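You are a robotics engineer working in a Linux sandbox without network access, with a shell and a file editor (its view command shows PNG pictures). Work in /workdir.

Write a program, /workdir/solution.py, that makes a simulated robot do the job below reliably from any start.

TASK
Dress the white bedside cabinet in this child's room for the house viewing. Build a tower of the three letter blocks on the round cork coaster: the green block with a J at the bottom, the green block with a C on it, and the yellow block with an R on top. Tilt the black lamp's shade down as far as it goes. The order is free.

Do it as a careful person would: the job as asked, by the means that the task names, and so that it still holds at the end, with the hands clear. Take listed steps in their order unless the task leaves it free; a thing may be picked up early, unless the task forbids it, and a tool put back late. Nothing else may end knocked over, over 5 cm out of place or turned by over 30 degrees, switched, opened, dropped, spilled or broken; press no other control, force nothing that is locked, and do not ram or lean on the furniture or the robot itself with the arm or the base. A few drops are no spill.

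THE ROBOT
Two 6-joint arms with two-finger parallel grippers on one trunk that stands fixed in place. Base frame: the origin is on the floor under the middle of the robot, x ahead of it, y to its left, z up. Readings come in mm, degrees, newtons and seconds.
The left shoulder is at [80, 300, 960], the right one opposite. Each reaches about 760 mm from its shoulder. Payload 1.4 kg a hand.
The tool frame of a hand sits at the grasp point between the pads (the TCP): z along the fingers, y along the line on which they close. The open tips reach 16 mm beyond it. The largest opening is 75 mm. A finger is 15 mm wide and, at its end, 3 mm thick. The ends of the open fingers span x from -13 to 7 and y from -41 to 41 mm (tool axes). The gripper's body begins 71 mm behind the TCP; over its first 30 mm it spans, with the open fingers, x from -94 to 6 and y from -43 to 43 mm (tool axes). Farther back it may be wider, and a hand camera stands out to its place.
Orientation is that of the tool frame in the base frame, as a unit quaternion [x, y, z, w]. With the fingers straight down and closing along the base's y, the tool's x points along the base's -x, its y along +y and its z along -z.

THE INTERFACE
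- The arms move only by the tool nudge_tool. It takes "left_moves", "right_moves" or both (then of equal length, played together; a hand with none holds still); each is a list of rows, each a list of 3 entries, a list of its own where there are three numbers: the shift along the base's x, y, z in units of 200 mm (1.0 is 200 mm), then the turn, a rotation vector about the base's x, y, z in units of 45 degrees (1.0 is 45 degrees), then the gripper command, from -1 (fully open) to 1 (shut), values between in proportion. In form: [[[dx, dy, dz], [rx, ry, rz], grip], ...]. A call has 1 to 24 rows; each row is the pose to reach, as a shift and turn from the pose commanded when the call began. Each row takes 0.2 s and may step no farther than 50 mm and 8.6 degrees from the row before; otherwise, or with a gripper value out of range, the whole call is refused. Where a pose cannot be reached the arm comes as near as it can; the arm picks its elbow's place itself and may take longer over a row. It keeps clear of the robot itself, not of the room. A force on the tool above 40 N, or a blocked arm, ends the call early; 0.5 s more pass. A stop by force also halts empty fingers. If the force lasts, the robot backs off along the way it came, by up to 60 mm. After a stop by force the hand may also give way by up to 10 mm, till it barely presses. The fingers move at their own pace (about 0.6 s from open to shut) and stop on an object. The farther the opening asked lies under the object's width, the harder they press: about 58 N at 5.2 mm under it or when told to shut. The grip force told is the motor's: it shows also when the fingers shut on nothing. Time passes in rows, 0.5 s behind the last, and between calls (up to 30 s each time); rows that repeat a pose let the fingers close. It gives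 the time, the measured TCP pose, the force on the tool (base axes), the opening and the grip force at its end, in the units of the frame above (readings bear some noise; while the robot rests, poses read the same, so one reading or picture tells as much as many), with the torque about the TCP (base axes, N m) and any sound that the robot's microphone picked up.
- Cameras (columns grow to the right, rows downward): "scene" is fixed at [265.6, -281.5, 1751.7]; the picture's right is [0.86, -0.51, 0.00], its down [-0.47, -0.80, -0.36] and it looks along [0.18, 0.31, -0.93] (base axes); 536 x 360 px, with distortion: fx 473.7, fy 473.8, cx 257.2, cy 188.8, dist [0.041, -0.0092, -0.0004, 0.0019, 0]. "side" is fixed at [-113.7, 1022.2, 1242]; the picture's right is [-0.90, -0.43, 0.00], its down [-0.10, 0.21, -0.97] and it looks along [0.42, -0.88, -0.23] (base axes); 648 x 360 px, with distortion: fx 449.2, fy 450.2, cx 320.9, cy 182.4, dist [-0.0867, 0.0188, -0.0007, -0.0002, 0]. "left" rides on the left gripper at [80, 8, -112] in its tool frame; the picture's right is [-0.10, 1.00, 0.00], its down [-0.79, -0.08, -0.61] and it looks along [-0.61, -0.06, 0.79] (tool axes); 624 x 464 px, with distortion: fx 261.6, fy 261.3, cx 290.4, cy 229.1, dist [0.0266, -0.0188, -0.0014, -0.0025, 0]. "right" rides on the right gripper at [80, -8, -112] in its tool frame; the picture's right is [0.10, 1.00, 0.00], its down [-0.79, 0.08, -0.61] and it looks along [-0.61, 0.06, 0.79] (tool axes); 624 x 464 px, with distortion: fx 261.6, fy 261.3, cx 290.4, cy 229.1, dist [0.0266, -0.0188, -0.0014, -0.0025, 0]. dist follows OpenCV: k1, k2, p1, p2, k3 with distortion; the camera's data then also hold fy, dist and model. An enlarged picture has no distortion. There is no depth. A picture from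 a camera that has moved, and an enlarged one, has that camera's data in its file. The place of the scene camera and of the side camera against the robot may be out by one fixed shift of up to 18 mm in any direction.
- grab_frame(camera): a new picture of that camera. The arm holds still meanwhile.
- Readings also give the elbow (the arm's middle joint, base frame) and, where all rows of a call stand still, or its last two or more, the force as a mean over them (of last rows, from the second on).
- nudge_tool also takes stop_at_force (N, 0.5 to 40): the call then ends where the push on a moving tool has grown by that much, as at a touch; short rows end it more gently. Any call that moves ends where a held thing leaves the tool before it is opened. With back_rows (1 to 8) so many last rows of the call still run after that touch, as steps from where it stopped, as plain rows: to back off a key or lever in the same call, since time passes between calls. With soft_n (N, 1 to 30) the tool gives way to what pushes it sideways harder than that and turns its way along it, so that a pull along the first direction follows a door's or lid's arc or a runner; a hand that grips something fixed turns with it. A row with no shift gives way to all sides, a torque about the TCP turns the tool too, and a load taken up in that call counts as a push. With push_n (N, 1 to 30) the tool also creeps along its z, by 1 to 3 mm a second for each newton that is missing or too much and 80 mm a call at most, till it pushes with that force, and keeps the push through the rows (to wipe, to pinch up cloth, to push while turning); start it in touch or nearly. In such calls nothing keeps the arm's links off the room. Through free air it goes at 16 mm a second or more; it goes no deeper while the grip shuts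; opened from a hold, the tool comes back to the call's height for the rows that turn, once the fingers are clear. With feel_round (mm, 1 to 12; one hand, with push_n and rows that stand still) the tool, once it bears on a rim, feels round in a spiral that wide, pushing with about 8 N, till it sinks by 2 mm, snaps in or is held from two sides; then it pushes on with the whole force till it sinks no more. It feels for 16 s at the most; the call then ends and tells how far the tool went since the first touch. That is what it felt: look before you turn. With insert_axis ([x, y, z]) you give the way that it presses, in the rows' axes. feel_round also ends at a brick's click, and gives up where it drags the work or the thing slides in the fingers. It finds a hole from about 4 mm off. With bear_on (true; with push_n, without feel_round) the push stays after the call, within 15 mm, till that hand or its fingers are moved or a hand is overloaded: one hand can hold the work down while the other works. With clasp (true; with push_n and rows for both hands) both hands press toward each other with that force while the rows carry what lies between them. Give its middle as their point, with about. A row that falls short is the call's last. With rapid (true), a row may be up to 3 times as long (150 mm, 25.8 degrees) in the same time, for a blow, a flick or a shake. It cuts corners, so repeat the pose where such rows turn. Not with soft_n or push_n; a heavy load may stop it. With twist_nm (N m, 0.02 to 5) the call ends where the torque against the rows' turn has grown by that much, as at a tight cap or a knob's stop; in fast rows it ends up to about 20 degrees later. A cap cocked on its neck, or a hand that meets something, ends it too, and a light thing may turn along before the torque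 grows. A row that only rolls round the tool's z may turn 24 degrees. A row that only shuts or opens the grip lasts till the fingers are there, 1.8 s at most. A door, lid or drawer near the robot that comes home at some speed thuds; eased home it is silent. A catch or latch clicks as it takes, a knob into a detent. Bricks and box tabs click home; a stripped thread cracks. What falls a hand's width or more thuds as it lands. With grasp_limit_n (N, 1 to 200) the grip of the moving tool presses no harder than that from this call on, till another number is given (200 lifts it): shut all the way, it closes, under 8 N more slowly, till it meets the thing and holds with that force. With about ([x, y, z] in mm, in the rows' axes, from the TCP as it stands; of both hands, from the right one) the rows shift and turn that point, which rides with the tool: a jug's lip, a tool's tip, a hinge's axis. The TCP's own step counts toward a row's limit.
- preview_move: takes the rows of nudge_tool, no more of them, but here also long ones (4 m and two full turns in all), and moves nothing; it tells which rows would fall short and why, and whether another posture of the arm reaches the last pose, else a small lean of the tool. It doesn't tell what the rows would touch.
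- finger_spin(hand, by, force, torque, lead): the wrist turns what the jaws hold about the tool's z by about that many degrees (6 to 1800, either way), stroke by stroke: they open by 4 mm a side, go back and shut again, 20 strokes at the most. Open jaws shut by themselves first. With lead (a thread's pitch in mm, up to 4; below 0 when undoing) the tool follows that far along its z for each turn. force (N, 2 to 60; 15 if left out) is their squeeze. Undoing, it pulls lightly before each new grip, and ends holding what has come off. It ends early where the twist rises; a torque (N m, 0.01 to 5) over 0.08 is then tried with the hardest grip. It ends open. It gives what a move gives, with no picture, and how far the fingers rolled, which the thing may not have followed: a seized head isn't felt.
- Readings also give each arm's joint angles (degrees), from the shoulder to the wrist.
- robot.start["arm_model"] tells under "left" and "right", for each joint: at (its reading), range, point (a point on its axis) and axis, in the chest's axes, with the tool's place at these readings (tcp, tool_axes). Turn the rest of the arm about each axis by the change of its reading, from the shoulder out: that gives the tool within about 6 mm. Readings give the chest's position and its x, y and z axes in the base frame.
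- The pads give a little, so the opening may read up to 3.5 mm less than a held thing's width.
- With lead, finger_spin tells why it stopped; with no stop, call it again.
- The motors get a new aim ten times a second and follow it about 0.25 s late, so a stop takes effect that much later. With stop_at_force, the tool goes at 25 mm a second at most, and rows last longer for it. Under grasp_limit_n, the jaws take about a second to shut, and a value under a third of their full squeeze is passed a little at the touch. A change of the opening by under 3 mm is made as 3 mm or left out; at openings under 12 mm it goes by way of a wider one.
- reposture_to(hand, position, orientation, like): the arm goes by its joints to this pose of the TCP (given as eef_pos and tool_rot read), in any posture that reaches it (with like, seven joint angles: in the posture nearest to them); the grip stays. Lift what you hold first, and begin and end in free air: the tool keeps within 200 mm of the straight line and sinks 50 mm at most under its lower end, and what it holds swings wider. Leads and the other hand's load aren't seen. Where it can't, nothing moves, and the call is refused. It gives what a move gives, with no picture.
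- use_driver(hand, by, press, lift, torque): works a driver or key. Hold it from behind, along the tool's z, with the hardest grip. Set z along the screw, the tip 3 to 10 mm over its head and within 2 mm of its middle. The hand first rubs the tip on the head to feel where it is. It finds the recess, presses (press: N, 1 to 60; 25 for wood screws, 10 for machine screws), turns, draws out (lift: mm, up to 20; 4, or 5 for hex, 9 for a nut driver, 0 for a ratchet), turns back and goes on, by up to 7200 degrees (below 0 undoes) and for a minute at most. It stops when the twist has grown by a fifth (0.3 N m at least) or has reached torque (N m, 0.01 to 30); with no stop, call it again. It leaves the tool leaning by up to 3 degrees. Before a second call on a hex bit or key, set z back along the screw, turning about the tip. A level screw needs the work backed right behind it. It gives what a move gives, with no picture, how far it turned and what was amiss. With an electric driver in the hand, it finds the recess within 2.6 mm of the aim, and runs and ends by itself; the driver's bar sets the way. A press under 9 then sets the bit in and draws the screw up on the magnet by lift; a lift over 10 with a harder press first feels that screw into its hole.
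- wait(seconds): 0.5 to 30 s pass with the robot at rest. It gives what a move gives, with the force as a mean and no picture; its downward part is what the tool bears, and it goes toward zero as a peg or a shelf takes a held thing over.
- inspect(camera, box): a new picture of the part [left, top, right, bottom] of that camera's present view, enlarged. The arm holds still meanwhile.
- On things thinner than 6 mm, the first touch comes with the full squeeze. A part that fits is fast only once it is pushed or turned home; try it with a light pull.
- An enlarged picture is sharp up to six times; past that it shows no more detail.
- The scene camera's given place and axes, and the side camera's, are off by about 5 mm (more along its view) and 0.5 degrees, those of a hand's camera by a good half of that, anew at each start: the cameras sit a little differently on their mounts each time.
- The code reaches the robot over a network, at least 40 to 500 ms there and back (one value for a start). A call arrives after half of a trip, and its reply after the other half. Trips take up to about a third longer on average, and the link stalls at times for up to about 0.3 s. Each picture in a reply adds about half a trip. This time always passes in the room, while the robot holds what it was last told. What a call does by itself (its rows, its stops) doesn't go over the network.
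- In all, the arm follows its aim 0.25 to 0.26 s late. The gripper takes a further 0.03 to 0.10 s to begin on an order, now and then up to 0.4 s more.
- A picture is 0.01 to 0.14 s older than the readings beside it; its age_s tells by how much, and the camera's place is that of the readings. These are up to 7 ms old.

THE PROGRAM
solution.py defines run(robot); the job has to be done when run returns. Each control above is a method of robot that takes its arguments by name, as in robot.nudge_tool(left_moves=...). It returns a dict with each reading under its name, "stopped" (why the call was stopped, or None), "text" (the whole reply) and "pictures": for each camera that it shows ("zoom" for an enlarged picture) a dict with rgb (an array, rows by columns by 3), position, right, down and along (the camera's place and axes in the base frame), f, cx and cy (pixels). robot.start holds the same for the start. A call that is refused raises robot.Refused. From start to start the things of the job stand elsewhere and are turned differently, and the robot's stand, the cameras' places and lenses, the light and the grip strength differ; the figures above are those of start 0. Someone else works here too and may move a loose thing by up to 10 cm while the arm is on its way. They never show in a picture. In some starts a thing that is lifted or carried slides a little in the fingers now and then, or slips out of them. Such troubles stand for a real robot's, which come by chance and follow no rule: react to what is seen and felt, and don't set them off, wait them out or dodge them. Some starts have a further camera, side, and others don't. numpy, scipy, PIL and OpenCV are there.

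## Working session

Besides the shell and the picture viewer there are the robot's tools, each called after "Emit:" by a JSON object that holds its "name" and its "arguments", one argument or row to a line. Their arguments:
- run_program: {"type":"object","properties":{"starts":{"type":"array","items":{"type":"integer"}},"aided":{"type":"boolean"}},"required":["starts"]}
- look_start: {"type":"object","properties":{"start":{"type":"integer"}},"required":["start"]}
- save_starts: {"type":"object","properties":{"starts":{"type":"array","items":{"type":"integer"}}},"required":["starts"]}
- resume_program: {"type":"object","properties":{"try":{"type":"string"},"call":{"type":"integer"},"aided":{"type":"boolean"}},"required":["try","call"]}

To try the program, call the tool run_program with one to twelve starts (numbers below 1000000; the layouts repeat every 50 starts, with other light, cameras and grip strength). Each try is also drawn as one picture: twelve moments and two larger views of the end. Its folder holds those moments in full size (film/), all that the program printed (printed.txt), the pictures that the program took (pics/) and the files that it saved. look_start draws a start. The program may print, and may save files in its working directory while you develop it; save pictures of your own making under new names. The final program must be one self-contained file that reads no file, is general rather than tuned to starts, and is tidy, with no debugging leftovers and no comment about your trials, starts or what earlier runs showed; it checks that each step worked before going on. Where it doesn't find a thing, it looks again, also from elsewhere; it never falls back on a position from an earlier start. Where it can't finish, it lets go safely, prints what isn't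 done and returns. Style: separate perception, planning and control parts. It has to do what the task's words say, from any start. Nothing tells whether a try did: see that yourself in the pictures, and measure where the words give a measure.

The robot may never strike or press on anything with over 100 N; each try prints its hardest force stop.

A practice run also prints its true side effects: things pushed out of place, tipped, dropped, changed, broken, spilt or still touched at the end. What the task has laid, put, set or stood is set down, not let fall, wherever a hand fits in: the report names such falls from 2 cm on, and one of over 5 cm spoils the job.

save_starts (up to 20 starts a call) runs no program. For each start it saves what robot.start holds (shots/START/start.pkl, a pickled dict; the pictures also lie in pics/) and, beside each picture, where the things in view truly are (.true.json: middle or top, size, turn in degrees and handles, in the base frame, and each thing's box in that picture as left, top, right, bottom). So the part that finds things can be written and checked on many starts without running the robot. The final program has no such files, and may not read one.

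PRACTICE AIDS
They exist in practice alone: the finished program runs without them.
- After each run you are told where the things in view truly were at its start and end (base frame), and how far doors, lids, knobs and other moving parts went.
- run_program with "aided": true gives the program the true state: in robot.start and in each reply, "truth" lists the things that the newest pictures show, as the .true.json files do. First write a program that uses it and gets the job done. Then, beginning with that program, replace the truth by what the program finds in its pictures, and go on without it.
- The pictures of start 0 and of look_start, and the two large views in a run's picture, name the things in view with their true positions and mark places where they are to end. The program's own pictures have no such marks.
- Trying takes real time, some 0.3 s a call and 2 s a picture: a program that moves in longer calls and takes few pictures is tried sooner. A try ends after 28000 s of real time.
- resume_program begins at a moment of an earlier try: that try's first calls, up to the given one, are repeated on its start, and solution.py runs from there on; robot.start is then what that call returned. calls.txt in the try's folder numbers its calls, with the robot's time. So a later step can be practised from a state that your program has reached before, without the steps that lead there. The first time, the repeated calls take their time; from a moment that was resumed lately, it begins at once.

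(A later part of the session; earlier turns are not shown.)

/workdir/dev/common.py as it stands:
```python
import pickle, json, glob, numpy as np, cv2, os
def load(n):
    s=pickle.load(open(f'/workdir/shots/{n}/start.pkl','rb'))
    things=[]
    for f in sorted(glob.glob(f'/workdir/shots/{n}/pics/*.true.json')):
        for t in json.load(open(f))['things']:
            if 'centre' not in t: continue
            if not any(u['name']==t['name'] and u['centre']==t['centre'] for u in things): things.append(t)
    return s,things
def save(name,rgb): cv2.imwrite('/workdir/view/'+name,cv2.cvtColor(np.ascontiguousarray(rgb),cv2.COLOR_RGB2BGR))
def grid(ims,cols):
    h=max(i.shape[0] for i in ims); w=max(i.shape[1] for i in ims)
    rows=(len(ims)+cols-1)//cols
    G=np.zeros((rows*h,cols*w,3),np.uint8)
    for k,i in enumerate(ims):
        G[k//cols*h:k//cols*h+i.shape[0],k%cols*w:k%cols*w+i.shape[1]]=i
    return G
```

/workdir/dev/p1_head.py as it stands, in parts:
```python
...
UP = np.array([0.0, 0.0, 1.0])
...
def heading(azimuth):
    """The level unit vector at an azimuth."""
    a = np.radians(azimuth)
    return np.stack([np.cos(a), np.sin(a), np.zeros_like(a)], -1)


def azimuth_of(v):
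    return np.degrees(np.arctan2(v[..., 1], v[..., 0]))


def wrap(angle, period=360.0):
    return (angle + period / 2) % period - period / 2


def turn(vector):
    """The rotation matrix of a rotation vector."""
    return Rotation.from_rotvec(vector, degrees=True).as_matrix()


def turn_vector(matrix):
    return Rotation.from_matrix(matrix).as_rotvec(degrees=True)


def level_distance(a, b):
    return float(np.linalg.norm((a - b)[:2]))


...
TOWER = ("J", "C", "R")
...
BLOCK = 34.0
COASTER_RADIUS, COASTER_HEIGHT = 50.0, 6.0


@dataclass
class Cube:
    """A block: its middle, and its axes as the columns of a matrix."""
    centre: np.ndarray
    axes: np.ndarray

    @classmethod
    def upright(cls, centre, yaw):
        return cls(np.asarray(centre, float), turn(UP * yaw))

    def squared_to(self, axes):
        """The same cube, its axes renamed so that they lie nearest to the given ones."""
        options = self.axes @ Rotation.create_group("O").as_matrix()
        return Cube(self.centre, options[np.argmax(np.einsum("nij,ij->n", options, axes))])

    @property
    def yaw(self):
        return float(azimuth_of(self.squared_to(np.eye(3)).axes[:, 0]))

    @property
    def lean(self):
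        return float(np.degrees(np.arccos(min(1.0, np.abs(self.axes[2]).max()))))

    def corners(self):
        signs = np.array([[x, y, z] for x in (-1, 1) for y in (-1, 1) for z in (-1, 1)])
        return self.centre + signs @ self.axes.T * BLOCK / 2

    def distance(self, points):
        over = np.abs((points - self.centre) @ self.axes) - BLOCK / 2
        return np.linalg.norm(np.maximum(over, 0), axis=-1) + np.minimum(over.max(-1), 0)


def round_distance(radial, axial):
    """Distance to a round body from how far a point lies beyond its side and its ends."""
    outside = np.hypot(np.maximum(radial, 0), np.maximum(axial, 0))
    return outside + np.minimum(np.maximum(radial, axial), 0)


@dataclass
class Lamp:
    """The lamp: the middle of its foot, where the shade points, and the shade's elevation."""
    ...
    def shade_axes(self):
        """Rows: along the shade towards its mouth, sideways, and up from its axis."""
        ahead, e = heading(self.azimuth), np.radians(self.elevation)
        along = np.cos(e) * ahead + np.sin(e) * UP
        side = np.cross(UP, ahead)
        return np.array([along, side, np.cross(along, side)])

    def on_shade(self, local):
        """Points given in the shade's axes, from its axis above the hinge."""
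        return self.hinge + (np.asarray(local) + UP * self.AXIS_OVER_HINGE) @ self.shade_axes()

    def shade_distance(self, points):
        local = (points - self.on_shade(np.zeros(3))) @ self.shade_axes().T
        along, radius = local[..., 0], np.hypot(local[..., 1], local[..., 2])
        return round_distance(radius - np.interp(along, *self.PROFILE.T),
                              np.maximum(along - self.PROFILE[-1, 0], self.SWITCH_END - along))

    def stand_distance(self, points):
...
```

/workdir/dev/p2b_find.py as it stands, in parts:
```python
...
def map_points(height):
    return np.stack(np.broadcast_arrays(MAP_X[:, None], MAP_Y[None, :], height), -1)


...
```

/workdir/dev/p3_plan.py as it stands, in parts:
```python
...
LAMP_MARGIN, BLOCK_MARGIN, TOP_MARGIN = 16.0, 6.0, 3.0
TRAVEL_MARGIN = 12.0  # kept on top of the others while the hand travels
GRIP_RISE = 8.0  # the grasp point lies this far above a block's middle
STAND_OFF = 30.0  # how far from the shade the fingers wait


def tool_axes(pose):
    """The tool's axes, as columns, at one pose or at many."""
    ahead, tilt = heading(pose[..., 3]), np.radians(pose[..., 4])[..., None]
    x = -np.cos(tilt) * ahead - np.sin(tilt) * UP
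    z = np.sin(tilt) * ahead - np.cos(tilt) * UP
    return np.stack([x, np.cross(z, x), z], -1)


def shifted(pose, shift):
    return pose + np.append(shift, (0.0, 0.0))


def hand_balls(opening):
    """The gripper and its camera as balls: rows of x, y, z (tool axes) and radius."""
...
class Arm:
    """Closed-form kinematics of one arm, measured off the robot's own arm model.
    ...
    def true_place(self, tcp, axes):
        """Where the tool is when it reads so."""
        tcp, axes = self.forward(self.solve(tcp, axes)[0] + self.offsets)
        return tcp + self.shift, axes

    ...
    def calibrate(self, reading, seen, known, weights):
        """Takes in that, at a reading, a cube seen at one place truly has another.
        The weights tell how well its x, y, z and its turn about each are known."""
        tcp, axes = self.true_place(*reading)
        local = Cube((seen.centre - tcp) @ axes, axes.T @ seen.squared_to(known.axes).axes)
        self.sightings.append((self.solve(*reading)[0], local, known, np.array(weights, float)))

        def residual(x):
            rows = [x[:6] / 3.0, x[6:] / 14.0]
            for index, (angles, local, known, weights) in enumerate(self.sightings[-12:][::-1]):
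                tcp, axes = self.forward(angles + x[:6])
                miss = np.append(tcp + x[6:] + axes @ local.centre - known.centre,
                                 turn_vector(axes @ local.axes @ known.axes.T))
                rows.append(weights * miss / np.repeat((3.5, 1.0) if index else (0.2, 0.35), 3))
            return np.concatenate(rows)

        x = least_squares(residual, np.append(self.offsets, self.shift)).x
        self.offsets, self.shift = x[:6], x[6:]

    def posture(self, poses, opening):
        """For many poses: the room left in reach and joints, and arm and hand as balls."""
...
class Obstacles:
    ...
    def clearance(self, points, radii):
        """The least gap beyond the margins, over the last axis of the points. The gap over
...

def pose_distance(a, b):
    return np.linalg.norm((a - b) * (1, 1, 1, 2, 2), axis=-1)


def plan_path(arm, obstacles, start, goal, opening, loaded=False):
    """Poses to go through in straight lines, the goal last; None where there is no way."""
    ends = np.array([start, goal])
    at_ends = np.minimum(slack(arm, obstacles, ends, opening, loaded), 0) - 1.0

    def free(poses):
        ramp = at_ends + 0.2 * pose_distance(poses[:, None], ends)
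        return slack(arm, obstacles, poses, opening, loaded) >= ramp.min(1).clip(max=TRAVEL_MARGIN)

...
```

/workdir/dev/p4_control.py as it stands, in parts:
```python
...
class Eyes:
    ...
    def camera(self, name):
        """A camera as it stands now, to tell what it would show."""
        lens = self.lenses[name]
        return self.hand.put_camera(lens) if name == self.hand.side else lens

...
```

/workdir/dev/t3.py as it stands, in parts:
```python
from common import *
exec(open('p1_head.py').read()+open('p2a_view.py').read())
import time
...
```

```bash
cd /workdir/dev; python - <<'EOF'
s=open('p1_head.py').read()
s=s.replace('''    @property
    def yaw(self):''','''    def relative_to(self, origin, axes):
        return Cube((self.centre - origin) @ axes, axes.T @ self.axes)

    def placed_at(self, origin, axes):
        return Cube(origin + axes @ self.centre, axes @ self.axes)

    def turned(self, vector):
        return Cube(self.centre, turn(vector) @ self.axes)

    def angle_to(self, other):
        return float(np.linalg.norm(turn_vector(self.squared_to(other.axes).axes @ other.axes.T)))

    @property
    def yaw(self):''')
s=s.replace("COASTER_RADIUS, COASTER_HEIGHT = 50.0, 6.0\n","""COASTER_RADIUS, COASTER_HEIGHT = 50.0, 6.0
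USUAL_TOP = 720.0  # where the search begins; the top's height is then measured
ALLOWED_OFFSET = {"J": 12.0, "C": 5.0, "R": 5.0}  # from the middle of what a block stands on
""")
s=s.replace('''    @property
    def hinge(self):''','''    @property
    def hinge(self):''')
s=s.rstrip('\n')+'''


@dataclass
class World:
    """What is known of the things, in the frame of the scene camera."""
    top: float = USUAL_TOP
    coaster: np.ndarray = None  # the middle of its upper face
    lamp: Lamp = None
    blocks: dict = field(default_factory=dict)
    outline: np.ndarray = None  # round the part of the top on which things were seen to stand

    def missing(self):
        names = [name for name in ("coaster", "lamp") if getattr(self, name) is None]
        return names + [f"block {letter}" for letter in TOWER if letter not in self.blocks]

    def with_block(self, letter, cube):
        return replace(self, blocks={**self.blocks, letter: cube})

    def without(self, *letters):
        return replace(self, blocks={k: c for k, c in self.blocks.items() if k not in letters})

    def seat(self, letter):
        """Where a block's middle belongs."""
        level = TOWER.index(letter)
        if level:
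            return self.blocks[TOWER[level - 1]].centre + BLOCK * UP
        return self.coaster + BLOCK / 2 * UP

    def built(self):
        """How many blocks, from the bottom up, stand as they should."""
        for count, letter in enumerate(TOWER):
            cube = self.blocks.get(letter)
            if (cube is None or self.coaster is None or cube.lean > 1
                    or np.linalg.norm(cube.centre - self.seat(letter)) > ALLOWED_OFFSET[letter]):
                return count
        return len(TOWER)

    def covered(self, letter):
        above = self.blocks[letter].centre + BLOCK * UP
        return any(np.linalg.norm(c.centre - above) < 0.7 * BLOCK for c in self.blocks.values())

    def resting_height(self, centre):
        """The nearest height at which a block's middle can rest at this place."""
        lowest = self.top + BLOCK / 2
        if self.coaster is not None and level_distance(centre, self.coaster) < COASTER_RADIUS:
            lowest += COASTER_HEIGHT
        return lowest + BLOCK * np.clip(np.rint((centre[2] - lowest) / BLOCK), 0, 2)

    def note_outline(self):
        rim = heading(np.arange(0.0, 360.0, 30.0))
        points = [c.centre + BLOCK / 2 * rim for c in self.blocks.values()]
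        points += [self.coaster + COASTER_RADIUS * rim, self.lamp.foot + Lamp.FOOT_RADIUS * rim]
        self.outline = cv2.convexHull(np.vstack(points)[:, :2].astype(np.float32))[:, 0]

    def depth_on_top(self, points):
        """How far inside the outline each point lies."""
        return np.array([cv2.pointPolygonTest(self.outline, tuple(p[:2]), True) for p in points])

'''
open('p1_head.py','w').write(s)

s=open('p3_plan.py').read()
a=s.index("@dataclass\nclass Obstacles"); b=s.index("def pose_distance(")
s=s[:a]+'''def clearance(world, points, radii, with_shade=True):
    """The least gap beyond the margins between balls (the last axis) and the known things.
    The gap over the top counts double: its height is well known, and the fingers work near it."""
    height, gaps = points[..., 2] - world.top, []
    if world.coaster is not None:
        from_coaster = np.linalg.norm((points - world.coaster)[..., :2], axis=-1)
        height = height - COASTER_HEIGHT * (from_coaster < COASTER_RADIUS + 8)
    if world.outline is not None:
        gaps.append(world.outline[:, 0].max() + WALL_ROOM - points[..., 0])
    if world.lamp is not None:
        gaps.append(world.lamp.stand_distance(points) - LAMP_MARGIN)
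        if with_shade:
            gaps.append(world.lamp.shade_distance(points) - LAMP_MARGIN)
    gaps += [cube.distance(points) - BLOCK_MARGIN for cube in world.blocks.values()]
    gaps.append(2 * (height - TOP_MARGIN) - radii)
    return (np.min(gaps, axis=0) - radii).min(-1)


def slack(arm, world, poses, opening, held=None, with_shade=True):
    """How far each pose is from being out of reach or too near to something; below 0 it is."""
    poses = np.atleast_2d(poses)
    room, centres, radii = arm.posture(poses, opening)
    room = np.minimum(room, clearance(world, centres, radii, with_shade))
    if held is not None:
        corners = poses[:, None, :3] + np.einsum("nij,kj->nki", tool_axes(poses), held.corners())
        edges = (corners[:, :, None] + corners[:, None]).reshape(len(poses), -1, 3) / 2
        room = np.minimum(room, clearance(world, edges, 2.0))
    return room


'''+s[b:]
a=s.index("def plan_path(")
s=s[:a]+'''def plan_path(arm, world, start, goal, opening, held=None):
    """Poses to go through in straight lines, the goal last; None where there is no way.
    A held block stays over the cabinet's top."""
    ends = np.array([start, goal])
    at_ends = np.minimum(slack(arm, world, ends, opening, held), 0) - 1.0

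    def free(poses):
        ramp = at_ends + 0.2 * pose_distance(poses[:, None], ends)
        return slack(arm, world, poses, opening, held) >= ramp.min(1).clip(max=TRAVEL_MARGIN)

    random = np.random.default_rng(0)
    for count, width in ((0, 0), (120, 1.0), (300, 2.2)):
        vias = start + random.random((count, 1)) * (goal - start) + shifted(np.zeros(5), 30 * UP)
        vias = vias + width * random.normal(size=(count, 5)) * (40, 40, 30, 20, 10)
        vias = vias[vias[:, 2] > ends[:, 2].min()]
        if held is not None:
            vias = vias[world.depth_on_top(vias) > 0]
        vias = np.vstack([shifted(ends, rise * UP) for rise in (20, 40, 60, 90, 120)] + [vias])
        nodes = np.vstack([ends, vias[free(vias)]])
        cost = pose_distance(nodes[:, None], nodes) + 25
        checked = np.zeros(cost.shape, bool)
        for _ in range(400):
            length, following = dijkstra(cost, indices=1, return_predecessors=True)
            if not np.isfinite(length[0]):
                break
            route = [0]
            while route[-1] != 1:
                route.append(following[route[-1]])
            for a, b in zip(route, route[1:]):
                line = np.linspace(nodes[a], nodes[b], int(cost[a, b] / 7))
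                if not (checked[a, b] or free(line).all()):
                    cost[a, b] = cost[b, a] = 0
                    break
                checked[a, b] = True
            else:
                return nodes[route[1:]]
    return None


'''
s=s.replace('''GRIP_RISE = 8.0  # the grasp point lies this far above a block's middle
STAND_OFF = 30.0  # how far from the shade the fingers wait
''','''WALL_ROOM = 25.0  # the hand goes no farther than this behind the things
''')
s=s.replace('''        tcp, axes = self.true_place(*reading)
        local = Cube((seen.centre - tcp) @ axes, axes.T @ seen.squared_to(known.axes).axes)
''','''        local = seen.squared_to(known.axes).relative_to(*self.true_place(*reading))
''')
open('p3_plan.py','w').write(s)
EOF
cat > p3b_choose.py <<'EOF'
# ---- Moving blocks: a block is taken and left at one tilt of the hand, so it stays upright.

GRIP_RISE = 8.0  # the grasp point lies this far above a block's middle
WORK_OPENING = 60.0
LIFT, BACK_OFF = 25.0, 55.0  # how far a block is lifted, and how far back the empty hand waits
TILTS = np.arange(0.0, 56.0, 5.0)
AZIMUTHS = np.arange(-180.0, 180.0, 5.0)
HOPELESS = -200.0


@dataclass
class Transfer:
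    """How to take a block, and where to leave it; the place is None for its seat in the tower."""
    letter: str
    grasp: np.ndarray
    opening: float
    yaw: float
    place: np.ndarray = None


def backed(poses, distance):
    """Poses drawn back along the fingers."""
    moved = np.array(poses)
    moved[..., :3] -= distance * tool_axes(poses)[..., 2]
    return moved


def ease(arm, world, poses, opening):
    """A score for each pose as one at which to take or leave a block."""
    room = np.min([slack(arm, world, p, opening)
                   for p in (poses, shifted(poses, LIFT * UP), backed(poses, BACK_OFF))], axis=0)
    askew = np.abs(poses[:, 3] - azimuth_of(poses[:, :3] - arm.pillar))
    score = room.clip(max=12) + 5 * room.clip(max=0) - 0.04 * np.abs(poses[:, 4] - 25) - 0.02 * askew
    return np.where(room > -5, score, HOPELESS)


def pose_grid(centre, azimuths):
    """The poses for a block at a place: a row for each tilt, a column for each azimuth."""
    azimuth, tilt = np.meshgrid(wrap(azimuths + 30) - 30, TILTS)
    return np.stack(np.broadcast_arrays(*(centre + GRIP_RISE * UP), azimuth, tilt), -1)


def grasp_options(arm, world, letter):
    """For each tilt the best grasp: its score, its pose and the opening to come with.
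    Where the hand cannot stand square to a block, the closing fingers turn the block."""
    cube, best = world.blocks[letter], [(HOPELESS, None, 0.0)] * len(TILTS)
    for skew in () if world.covered(letter) else (0.0, 8.0, 16.0, 24.0, 34.0, 45.0):
        opening = WORK_OPENING + skew / 3
        poses = pose_grid(cube.centre, cube.yaw + np.add.outer((-skew, skew), AZIMUTHS[::18]).ravel())
        scores = ease(arm, world.without(letter), poses.reshape(-1, 5), opening) - 0.9 * skew
        for row, score in enumerate(scores.reshape(poses.shape[:2])):
            if score.max() > best[row][0]:
                best[row] = (score.max(), poses[row, score.argmax()], opening)
    return best


def around_place(world, letter, place):
    """The world without a block and the blocks under a place; None if the place is taken."""
    under = [k for k, c in world.blocks.items()
             if level_distance(c.centre, place) < BLOCK / 2 and c.centre[2] < place[2] - BLOCK / 2]
    around = world.without(letter, *under)
    return None if any(c.distance(place) < 0.8 * BLOCK for c in around.blocks.values()) else around


def transfer_options(arm, world, letter, place, yaw, grasps):
    """For each of the azimuths, counted from a yaw: the score of leaving the block at the
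    place, and the grasp for that."""
    around = around_place(world, letter, place)
    if around is None:
        return np.full(len(AZIMUTHS), HOPELESS), [grasps[0]] * len(AZIMUTHS)
    poses = pose_grid(place, yaw + AZIMUTHS)
    scores = ease(arm, around, poses.reshape(-1, 5), WORK_OPENING).reshape(poses.shape[:2])
    scores = scores + np.array([score for score, _, _ in grasps])[:, None]
    return scores.max(0).clip(min=HOPELESS), [grasps[row] for row in scores.argmax(0)]


def misalignment_cost(angle):
    return 0.2 * np.abs(wrap(angle, 90.0))


def plan_tower(arm, world):
    """The next transfer to the tower (None if it cannot be made) and a score for all that remain.
    The lowest block is turned so that the others can be set square on it."""
    built = world.built()
    yaw = world.blocks[TOWER[built - 1]].yaw if built else 0.0
    costs = misalignment_cost(AZIMUTHS - (np.zeros(1) if built else AZIMUTHS[:18])[:, None])
    options = []
    for letter in TOWER[built:]:
        seat, grasps = world.seat(letter), grasp_options(arm, world, letter)
        options.append(transfer_options(arm, world, letter, seat, yaw, grasps))
        world = world.with_block(letter, Cube.upright(seat, yaw))
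    totals = sum((scores - costs).max(1) for scores, _ in options)
    scores, grasps = options[0]
    best = (scores - costs[totals.argmax()]).argmax()
    if scores[best] < HOPELESS / 2:
        return None, totals.max()
    return Transfer(TOWER[built], *grasps[best][1:], yaw + AZIMUTHS[best]), totals.max()


def free_places(world, letter, near):
    """Places on the bare top with room for a block, the nearest first."""
    places = map_points(world.top + BLOCK / 2)[::8, ::8].reshape(-1, 3)
    places = places[world.depth_on_top(places) > BLOCK / 2 + 8]
    gaps = [np.linalg.norm(places - world.coaster, axis=1) - COASTER_RADIUS + 10,
            world.lamp.stand_distance(places) - 20]
    gaps += [cube.distance(places) - 12 for cube in world.without(letter).blocks.values()]
    places = places[np.min(gaps, axis=0) > 40]
    return places[np.argsort(np.linalg.norm(places - near, axis=1))]


def next_transfer(arm, world):
    """The next block to the tower, or else the setting aside that helps most; None if none does."""
    transfer, best = plan_tower(arm, world)
    if transfer is not None:
        return transfer
    best = -np.inf
    for letter in TOWER[world.built():]:
        grasps = grasp_options(arm, world, letter)
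        places = free_places(world, letter, world.blocks[letter].centre)
        for place in places[::len(places) // 10 + 1]:
            scores, chosen = transfer_options(arm, world, letter, place, 0.0, grasps)
            if scores.max() > HOPELESS / 2:
                yaw = AZIMUTHS[scores.argmax()]
                _, prospect = plan_tower(arm, world.with_block(letter, Cube.upright(place, yaw)))
                if scores.max() + prospect > best:
                    best = scores.max() + prospect
                    transfer = Transfer(letter, *chosen[scores.argmax()][1:], yaw, place)
    return transfer


def release_pose(held, place, azimuth, lean):
    """The pose that puts a held block at a place, leaning by so much about the fingers' pinch."""
    up = held.axes[:, 2]
    pose = np.append(place, (azimuth, np.degrees(np.arctan2(-up[0], -up[2])) + lean))
    axes = tool_axes(pose)
    sunk = place[2] - BLOCK / 2 - Cube(place, axes @ held.axes).corners()[:, 2].min()
    return shifted(pose, sunk * UP - axes @ held.centre)


def choose_release(arm, world, letter, held, place, yaw, most_lean):
    """The azimuth and the lean at which to leave a held block, as it lies in the fingers now."""
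    around = around_place(world, letter, place)
    ahead = held.placed_at(np.zeros(3), tool_axes(release_pose(held, place, 0.0, 0.0))).yaw
    aims = np.array([(wrap(yaw - ahead + azimuth + 30) - 30, lean) for azimuth in AZIMUTHS
                     for lean in np.arange(-most_lean, most_lean + 1, 4.0)])
    if around is None:
        return None
    scores = ease(arm, around, np.array([release_pose(held, place, *aim) for aim in aims]), WORK_OPENING)
    scores -= misalignment_cost(aims[:, 0] + ahead - yaw) + 2.0 * np.abs(aims[:, 1])
    return aims[scores.argmax()] if scores.max() > HOPELESS / 2 else None


# ---- Tilting the shade: the shut fingers press on its back and follow it round the hinge.

STAND_OFF = 30.0  # how far from the shade the fingers wait


def pressing_pose(lamp, aim):
    """The pose at which the shut fingers, aimed by azimuth and tilt, touch the shade's back.
    The lower the shade, the nearer to its mouth they touch, so that their drag helps."""
    along = np.interp(lamp.elevation, (-60.0, 5.0), (97.0, 82.0))
    axes, fingers = tool_axes(np.append(np.zeros(3), aim)), hand_balls(0.0)[-42:]
    tcp = lamp.on_shade((along, 0.0, np.interp(along, *Lamp.PROFILE.T) + 20)) - axes @ (5, 0, 14)
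    for _ in range(4):
        gap = (lamp.shade_distance(tcp + fingers[:, :3] @ axes.T) - fingers[:, 3]).min()
        tcp = tcp - gap * lamp.shade_axes()[2]
    return np.append(tcp, aim)


def waiting_pose(lamp, aim):
    return shifted(pressing_pose(lamp, aim), STAND_OFF * lamp.shade_axes()[2])


def pressing_arc(lamp, aim, first, last):
    """The pressing poses from one elevation, which is left out, down to another."""
    elevations = np.linspace(first, last, int((first - last) / 2) + 2)[1:]
    return np.array([pressing_pose(replace(lamp, elevation=e), aim) for e in elevations])


def pressing_aim(arm, world):
    """The hand's azimuth and tilt that suit the whole way down, or None."""
    lamp, best, found = world.lamp, -np.inf, None
    stages = [replace(lamp, elevation=e) for e in np.linspace(lamp.elevation, Lamp.LOWEST - 4, 6)]
    for askew in np.arange(-60.0, 61.0, 10.0):
        for tilt in (60.0, 68.0, 76.0, 84.0):
            aim = (wrap(lamp.azimuth + 180 + askew), tilt)
            poses = np.array([pressing_pose(stage, aim) for stage in stages])
            room = min(slack(arm, world, poses, 0.0, with_shade=False).min(),
                       slack(arm, world, waiting_pose(lamp, aim), 0.0)[0])
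            score = min(room, 20.0) - 0.3 * abs(askew) - 0.3 * abs(tilt - 68)
            if room >= 0 and score > best:
                best, found = score, aim
    return found


EOF
cat > t2.py <<'EOF'
from common import *
import time,sys
for f in 'p1_head p2a_view p2b_find p3_plan p3b_choose'.split(): exec(open(f'/workdir/dev/{f}.py').read())
np.set_printoptions(precision=0,suppress=True)
def truth_world(T):
    g=lambda nm:[t for t in T if t['name']==nm and 'centre' in t]
    l=g('desk lamp')[0]; c=g('coaster')[0]
    w=World(720.,np.array(c['centre'][:2]+[726.]),Lamp(np.array(l['centre'][:2]+[720.]),l['yaw']+180,5.2),{k:Cube.upright(b['centre'],b['yaw']) for k,b in zip('JCR',g('letter block'))})
    w.note_outline(); return w
LOOK=np.array([360.,300,930,-35,42])
if __name__=='__main__':
  for n in (map(int,sys.argv[1:]) if len(sys.argv)>1 else range(50)):
    s,T=load(n); arm=Arm(s,'left'); w=truth_world(T); out=f'{n:2d} '; t0=time.time(); pose=LOOK
    for step in range(6):
        if w.built()==3: break
        t=next_transfer(arm,w)
        if t is None: out+='STUCK'; break
        c=w.blocks[t.letter]; skew=wrap(t.grasp[3]-c.yaw,90)
        p1=plan_path(arm,w,pose,backed(t.grasp,BACK_OFF),t.opening)
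        held=Cube.upright(c.centre,t.grasp[3]).relative_to(t.grasp[:3],tool_axes(t.grasp))
        place=w.seat(t.letter) if t.place is None else t.place
        w2=w.without(t.letter); e1=ease(arm,w2,t.grasp[None],t.opening)[0]
        aim=choose_release(arm,w2,t.letter,held,place,t.yaw,8.)
        r=release_pose(held,place,*aim); e2=ease(arm,around_place(w2,t.letter,place),r[None],60)[0]
        p2=plan_path(arm,w2,shifted(t.grasp,LIFT*UP),shifted(r,LIFT*UP),34,held)
        w=w.with_block(t.letter,Cube.upright(place,aim[0])); pose=backed(r,BACK_OFF)
        L=lambda p:'X' if p is None else len(p)
        out+=f"{t.letter}{'*' if t.place is not None else ' '} t{t.grasp[4]:2.0f} sk{skew:3.0f} a{t.grasp[3]:4.0f}>{aim[0]:4.0f} l{aim[1]:.0f} e{e1:3.0f}/{e2:3.0f} p{L(p1)}{L(p2)} | "
    aim=pressing_aim(arm,w)
    p=plan_path(arm,w,pose,waiting_pose(w.lamp,aim),0) if aim else None
    print(out,np.array(aim),L(p),round(time.time()-t0,1))
EOF
python t2.py
```

```text
 0 J  t40 sk  0 a  -2> -30 l0 e 11/ 11 p11 | C  t40 sk  0 a -46> -30 l0 e 11/ 11 p12 | R  t40 sk  0 a -35> -30 l0 e 11/ 11 p32 |  [-72.  76.] 3 1.4
 1 J  t40 sk  0 a   0> -35 l0 e 11/ 11 p11 | C  t55 sk  0 a -17> -35 l0 e 11/ 11 p12 | R  t40 sk  0 a -46> -35 l0 e 11/ 11 p12 |  [-72.  76.] 3 1.3
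 2 J  t45 sk  0 a  -9> -35 l0 e 11/ 11 p11 | C  t55 sk  0 a  38> -35 l0 e  3/ 11 p22 | R  t55 sk  0 a -80> -35 l0 e 10/ 11 p12 |  [-82.  76.] 3 1.2
 3 J  t50 sk  0 a  17> -55 l0 e 10/ 11 p11 | C  t55 sk  0 a -23> -55 l0 e 11/ 10 p11 | R  t55 sk  0 a -83> -55 l0 e 10/ 10 p12 |  [-82.  76.] 3 1.2
 4 J  t40 sk  0 a  41> -25 l0 e 10/ 11 p11 | C  t40 sk -0 a   0> -25 l0 e 11/ 11 p12 | R  t40 sk  0 a  -8> -25 l0 e 11/ 11 p22 |  [-72.  84.] 2 1.3
 5 J  t40 sk  0 a -39> -35 l0 e 11/ 11 p11 | C  t55 sk -0 a -41> -35 l0 e  1/ 11 p21 | R  t40 sk  0 a  -9> -35 l0 e 11/ 11 p22 |  [-72.  76.] 2 1.1
 6 J  t45 sk  0 a  19> -50 l0 e 10/ 11 p11 | C  t45 sk -0 a  13> -50 l0 e 11/ 11 p12 | R  t50 sk  0 a  -7> -50 l0 e 10/ 11 p12 |  [-72.  84.] 2 1.2
 7 J  t45 sk  0 a -23> -50 l0 e 11/ 11 p11 | C  t45 sk  0 a -25> -50 l0 e 11/ 11 p12 | R  t50 sk  0 a -49> -50 l0 e 11/ 11 p22 |  [-82.  76.] 3 1.3
 8 J  t40 sk  0 a   4> -30 l0 e 11/ 11 p11 | C  t40 sk -0 a -17> -30 l0 e 11/ 11 p12 | R  t40 sk -0 a  13> -30 l0 e 10/ 11 p23 |  [-72.  76.] 2 1.4
 9 J  t40 sk -0 a -32> -25 l0 e 11/ 11 p11 | C  t40 sk  0 a  28> -25 l0 e 11/ 11 p22 | R  t40 sk  0 a -74> -25 l0 e 11/ 11 p12 |  [-72.  84.] 2 1.2
10 J  t40 sk  0 a -19> -25 l0 e 11/ 11 p11 | C  t55 sk  0 a -25> -25 l0 e 11/ 11 p22 | R  t40 sk  0 a -39> -25 l0 e 11/ 11 p22 |  [-72.  76.] 2 1.2
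11 J  t40 sk  0 a  23> -35 l0 e 11/ 11 p11 | C  t40 sk  0 a  -5> -35 l0 e 11/ 11 p12 | R  t40 sk  0 a -91> -35 l0 e 11/ 11 p22 |  [-82.  84.] 2 1.1
12 J  t40 sk -0 a -16> -25 l0 e 11/ 11 p11 | C  t55 sk-16 a  14> -25 l0 e 10/ 11 p22 | R  t40 sk -0 a -10> -25 l0 e 11/ 11 p12 |  [-72.  84.] 2 1.2
13 J  t40 sk  0 a  24> -30 l0 e 11/ 11 p11 | C  t55 sk -8 a   2> -30 l0 e 10/ 11 p21 | R  t40 sk  0 a  -9> -30 l0 e 11/ 11 p22 |  [-72.  84.] 2 1.1
14 J  t40 sk  0 a -43> -35 l0 e 11/ 11 p11 | C  t55 sk  0 a -44> -35 l0 e  0/ 11 p22 | R  t40 sk  0 a -65> -35 l0 e 11/ 11 p12 |  [-82.  84.] 2 1.1
15 J  t40 sk  0 a   1> -15 l0 e 11/ 11 p11 | C  t55 sk  0 a -60> -15 l0 e -7/ 11 p22 | R  t40 sk  0 a -11> -15 l0 e 11/ 11 p22 |  [-72.  84.] 2 1.2
16 J  t40 sk  0 a  -3> -25 l0 e 11/ 11 p11 | C  t55 sk  0 a -30> -25 l0 e  5/ 11 p22 | R  t55 sk  0 a -55> -25 l0 e  2/ 11 p22 |  [-72.  84.] 2 1.2
17 J  t40 sk  0 a -56> -25 l0 e 11/ 11 p11 | C  t55 sk  0 a -36> -25 l0 e  4/ 11 p11 | R  t40 sk  0 a -24> -25 l0 e 11/ 11 p12 |  [-82.  68.] 2 1.1
18 J  t40 sk -0 a  28> -25 l0 e 11/ 11 p11 | C  t40 sk  0 a  -9> -25 l0 e 11/ 11 p11 | R  t40 sk -0 a  13> -25 l0 e 10/ 11 p22 |  [-82.  76.] 3 1.4
19 J  t40 sk  0 a -38> -30 l0 e 11/ 11 p11 | C  t50 sk  0 a  -4> -30 l0 e 11/ 11 p22 | R  t40 sk  0 a -70> -30 l0 e 11/ 11 p12 |  [-82.  84.] 3 1.3
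20 J  t45 sk  0 a -37> -50 l0 e 11/ 11 p12 | C  t45 sk  0 a   1> -50 l0 e 11/ 11 p12 | R  t55 sk  0 a -25> -50 l0 e 10/ 10 p12 |  [-72.  84.] 2 1.1
21 J  t40 sk  0 a -50> -40 l0 e 11/ 11 p11 | C  t50 sk  0 a   8> -40 l0 e 11/ 11 p22 | R  t40 sk  0 a -27> -40 l0 e 11/ 11 p12 |  [-72.  76.] 3 1.3
22 J  t40 sk  0 a  10> -35 l0 e 11/ 11 p12 | C  t40 sk  0 a  -2> -35 l0 e 11/ 11 p12 | R  t40 sk  0 a   0> -35 l0 e 11/ 11 p12 |  [-82.  84.] 2 1.1
23 J  t40 sk  0 a   1> -85 l0 e 11/ 10 p11 | C  t55 sk  0 a  19> -85 l0 e 10/ 10 p12 | R  t55 sk  0 a -73> -85 l0 e 10/ 10 p22 |  [-82.  76.] 3 1.1
24 J  t40 sk  0 a -55> -30 l0 e 11/ 11 p11 | C  t55 sk  0 a -44> -30 l0 e -0/ 11 p21 | R  t40 sk  0 a -31> -30 l0 e 11/ 11 p12 |  [-82.  76.] 2 1.2
25 J  t40 sk -0 a -32> -30 l0 e 11/ 11 p11 | C  t55 sk  0 a -36> -30 l0 e  4/ 11 p22 | R  t40 sk  0 a -24> -30 l0 e 11/ 11 p12 |  [-82.  84.] 2 1.2
26 J  t40 sk -0 a -66> -35 l0 e 11/ 11 p11 | C  t40 sk -0 a -17> -35 l0 e 11/ 11 p22 | R  t40 sk  0 a -36> -35 l0 e 11/ 11 p22 |  [-82.  76.] 2 1.1
27 J  t45 sk  0 a -18> -50 l0 e 11/ 11 p11 | C  t55 sk  0 a -47> -50 l0 e  6/ 10 p22 | R  t55 sk  0 a -66> -50 l0 e 10/ 10 p22 |  [-72.  84.] 2 1.2
28 J  t45 sk  0 a -53> -30 l0 e 11/ 11 p11 | C  t55 sk  0 a -19> -30 l0 e 11/ 11 p12 | R  t45 sk -0 a -53> -30 l0 e 11/ 11 p12 |  [-62.  84.] 3 1.2
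29 J  t40 sk -0 a   9> -35 l0 e 11/ 11 p11 | C  t55 sk  0 a -27> -35 l0 e  9/ 11 p21 | R  t45 sk -0 a -32> -35 l0 e 11/ 11 p12 |  [-72.  76.] 3 1.3
30 J  t40 sk  0 a -60> -30 l0 e 11/ 11 p11 | C  t55 sk  0 a -24> -30 l0 e 11/ 11 p22 | R  t45 sk  0 a -25> -30 l0 e 11/ 11 p23 |  [-82.  84.] 2 1.3
31 J  t40 sk  0 a -64> -35 l0 e 11/ 11 p11 | C  t40 sk  0 a -56> -35 l0 e 11/ 11 p11 | R  t40 sk  0 a -62> -35 l0 e 11/ 11 p22 |  [-82.  84.] 2 1.3
32 J  t50 sk  0 a -59> -40 l0 e 10/ 11 p11 | C  t50 sk  0 a -14> -40 l0 e 11/ 11 p11 | R  t55 sk  0 a -47> -40 l0 e 11/ 11 p12 |  [-72.  76.] 2 1.3
33 J  t40 sk -0 a -46> -25 l0 e 11/ 11 p11 | C  t50 sk-16 a  19> -25 l0 e  7/ 11 p22 | R  t40 sk  0 a -34> -25 l0 e 11/ 11 p12 |  [-72.  76.] 2 1.3
34 J  t50 sk  0 a -34> -45 l0 e 11/ 11 p11 | C  t55 sk  0 a  19> -45 l0 e 10/ 11 p22 | R  t50 sk  0 a -21> -45 l0 e 10/ 11 p22 |  [-82.  84.] 2 1.2
35 J  t40 sk -0 a   9> -20 l0 e 11/ 11 p11 | C  t45 sk  0 a   8> -20 l0 e 11/ 11 p22 | R  t40 sk  0 a -43> -20 l0 e 11/ 11 p12 |  [-82.  76.] 2 1.2
36 J  t40 sk  0 a -19> -35 l0 e 11/ 11 p11 | C  t55 sk-24 a  -3> -35 l0 e  5/ 11 p22 | R  t40 sk  0 a -51> -35 l0 e 11/ 11 p22 |  [-62.  84.] 2 1.1
37 J  t40 sk  0 a -25> -25 l0 e 11/ 11 p11 | C  t40 sk  0 a -12> -25 l0 e 11/ 11 p11 | R  t40 sk -0 a -48> -25 l0 e 11/ 11 p22 |  [-82.  76.] 3 1.3
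38 J  t45 sk  0 a -61> -50 l0 e 10/ 11 p11 | C  t55 sk -8 a  18> -50 l0 e 10/ 10 p22 | R  t55 sk -0 a -63> -50 l0 e 10/ 10 p22 |  [-72.  84.] 2 1.2
39 J  t40 sk  0 a  -8> -20 l0 e 11/ 11 p11 | C  t45 sk -8 a   8> -20 l0 e  4/ 11 p22 | R  t40 sk -0 a -61> -20 l0 e 11/ 11 p22 |  [-82.  76.] 2 1.1
40 J  t40 sk  0 a -31> -30 l0 e 11/ 11 p11 | C  t45 sk-24 a  -2> -30 l0 e 11/ 11 p22 | R  t40 sk  0 a -82> -30 l0 e 11/ 11 p22 |  [-72.  76.] 2 1.2
41 J  t40 sk -0 a -61> -30 l0 e 11/ 11 p11 | C  t55 sk  0 a -33> -30 l0 e  6/ 11 p11 | R  t40 sk  0 a -60> -30 l0 e 11/ 11 p12 |  [-82.  76.] 2 1.2
42 J  t40 sk  0 a  16> -35 l0 e 11/ 11 p11 | C  t45 sk  0 a  -2> -35 l0 e 11/ 11 p11 | R  t40 sk  0 a -63> -35 l0 e 11/ 11 p13 |  [-82.  76.] 3 1.4
43 J  t50 sk  0 a -25> -45 l0 e 11/ 11 p11 | C  t55 sk  0 a  26> -45 l0 e  9/ 11 p22 | R  t55 sk  0 a -55> -45 l0 e 11/ 11 p12 |  [-72.  76.] 3 1.4
44 J  t45 sk  0 a  12> -50 l0 e 11/ 11 p11 | C  t45 sk  0 a -23> -50 l0 e 11/ 11 p12 | R  t55 sk  0 a -24> -50 l0 e 10/ 10 p12 |  [-72.  76.] 3 1.3
45 J  t40 sk  0 a   7> -20 l0 e 11/ 11 p12 | C  t55 sk -0 a -35> -20 l0 e  5/ 11 p12 | R  t40 sk -0 a  13> -20 l0 e 10/ 11 p23 |  [-82.  76.] 3 1.4
46 J  t50 sk  0 a -53> -60 l0 e 10/ 10 p11 | C  t55 sk  0 a -16> -60 l0 e 11/ 10 p12 | R  t55 sk  0 a -10> -60 l0 e 10/ 10 p12 |  [-62.  84.] 2 1.2
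47 J  t40 sk  0 a  -4> -35 l0 e 11/ 11 p11 | C  t40 sk -0 a  -7> -35 l0 e 11/ 11 p12 | R  t40 sk  0 a -48> -35 l0 e 11/ 11 p12 |  [-82.  76.] 2 1.2
48 J  t40 sk -0 a -31> -30 l0 e 11/ 11 p11 | C  t40 sk  0 a -14> -30 l0 e 11/ 11 p12 | R  t40 sk  0 a -29> -30 l0 e 11/ 11 p12 |  [-82.  84.] 2 1.2
49 J  t40 sk -0 a -59> -30 l0 e 11/ 11 p11 | C  t45 sk  0 a  -3> -30 l0 e 11/ 11 p21 | R  t40 sk  0 a -19> -30 l0 e 11/ 11 p22 |  [-82.  76.] 2 1.3
```

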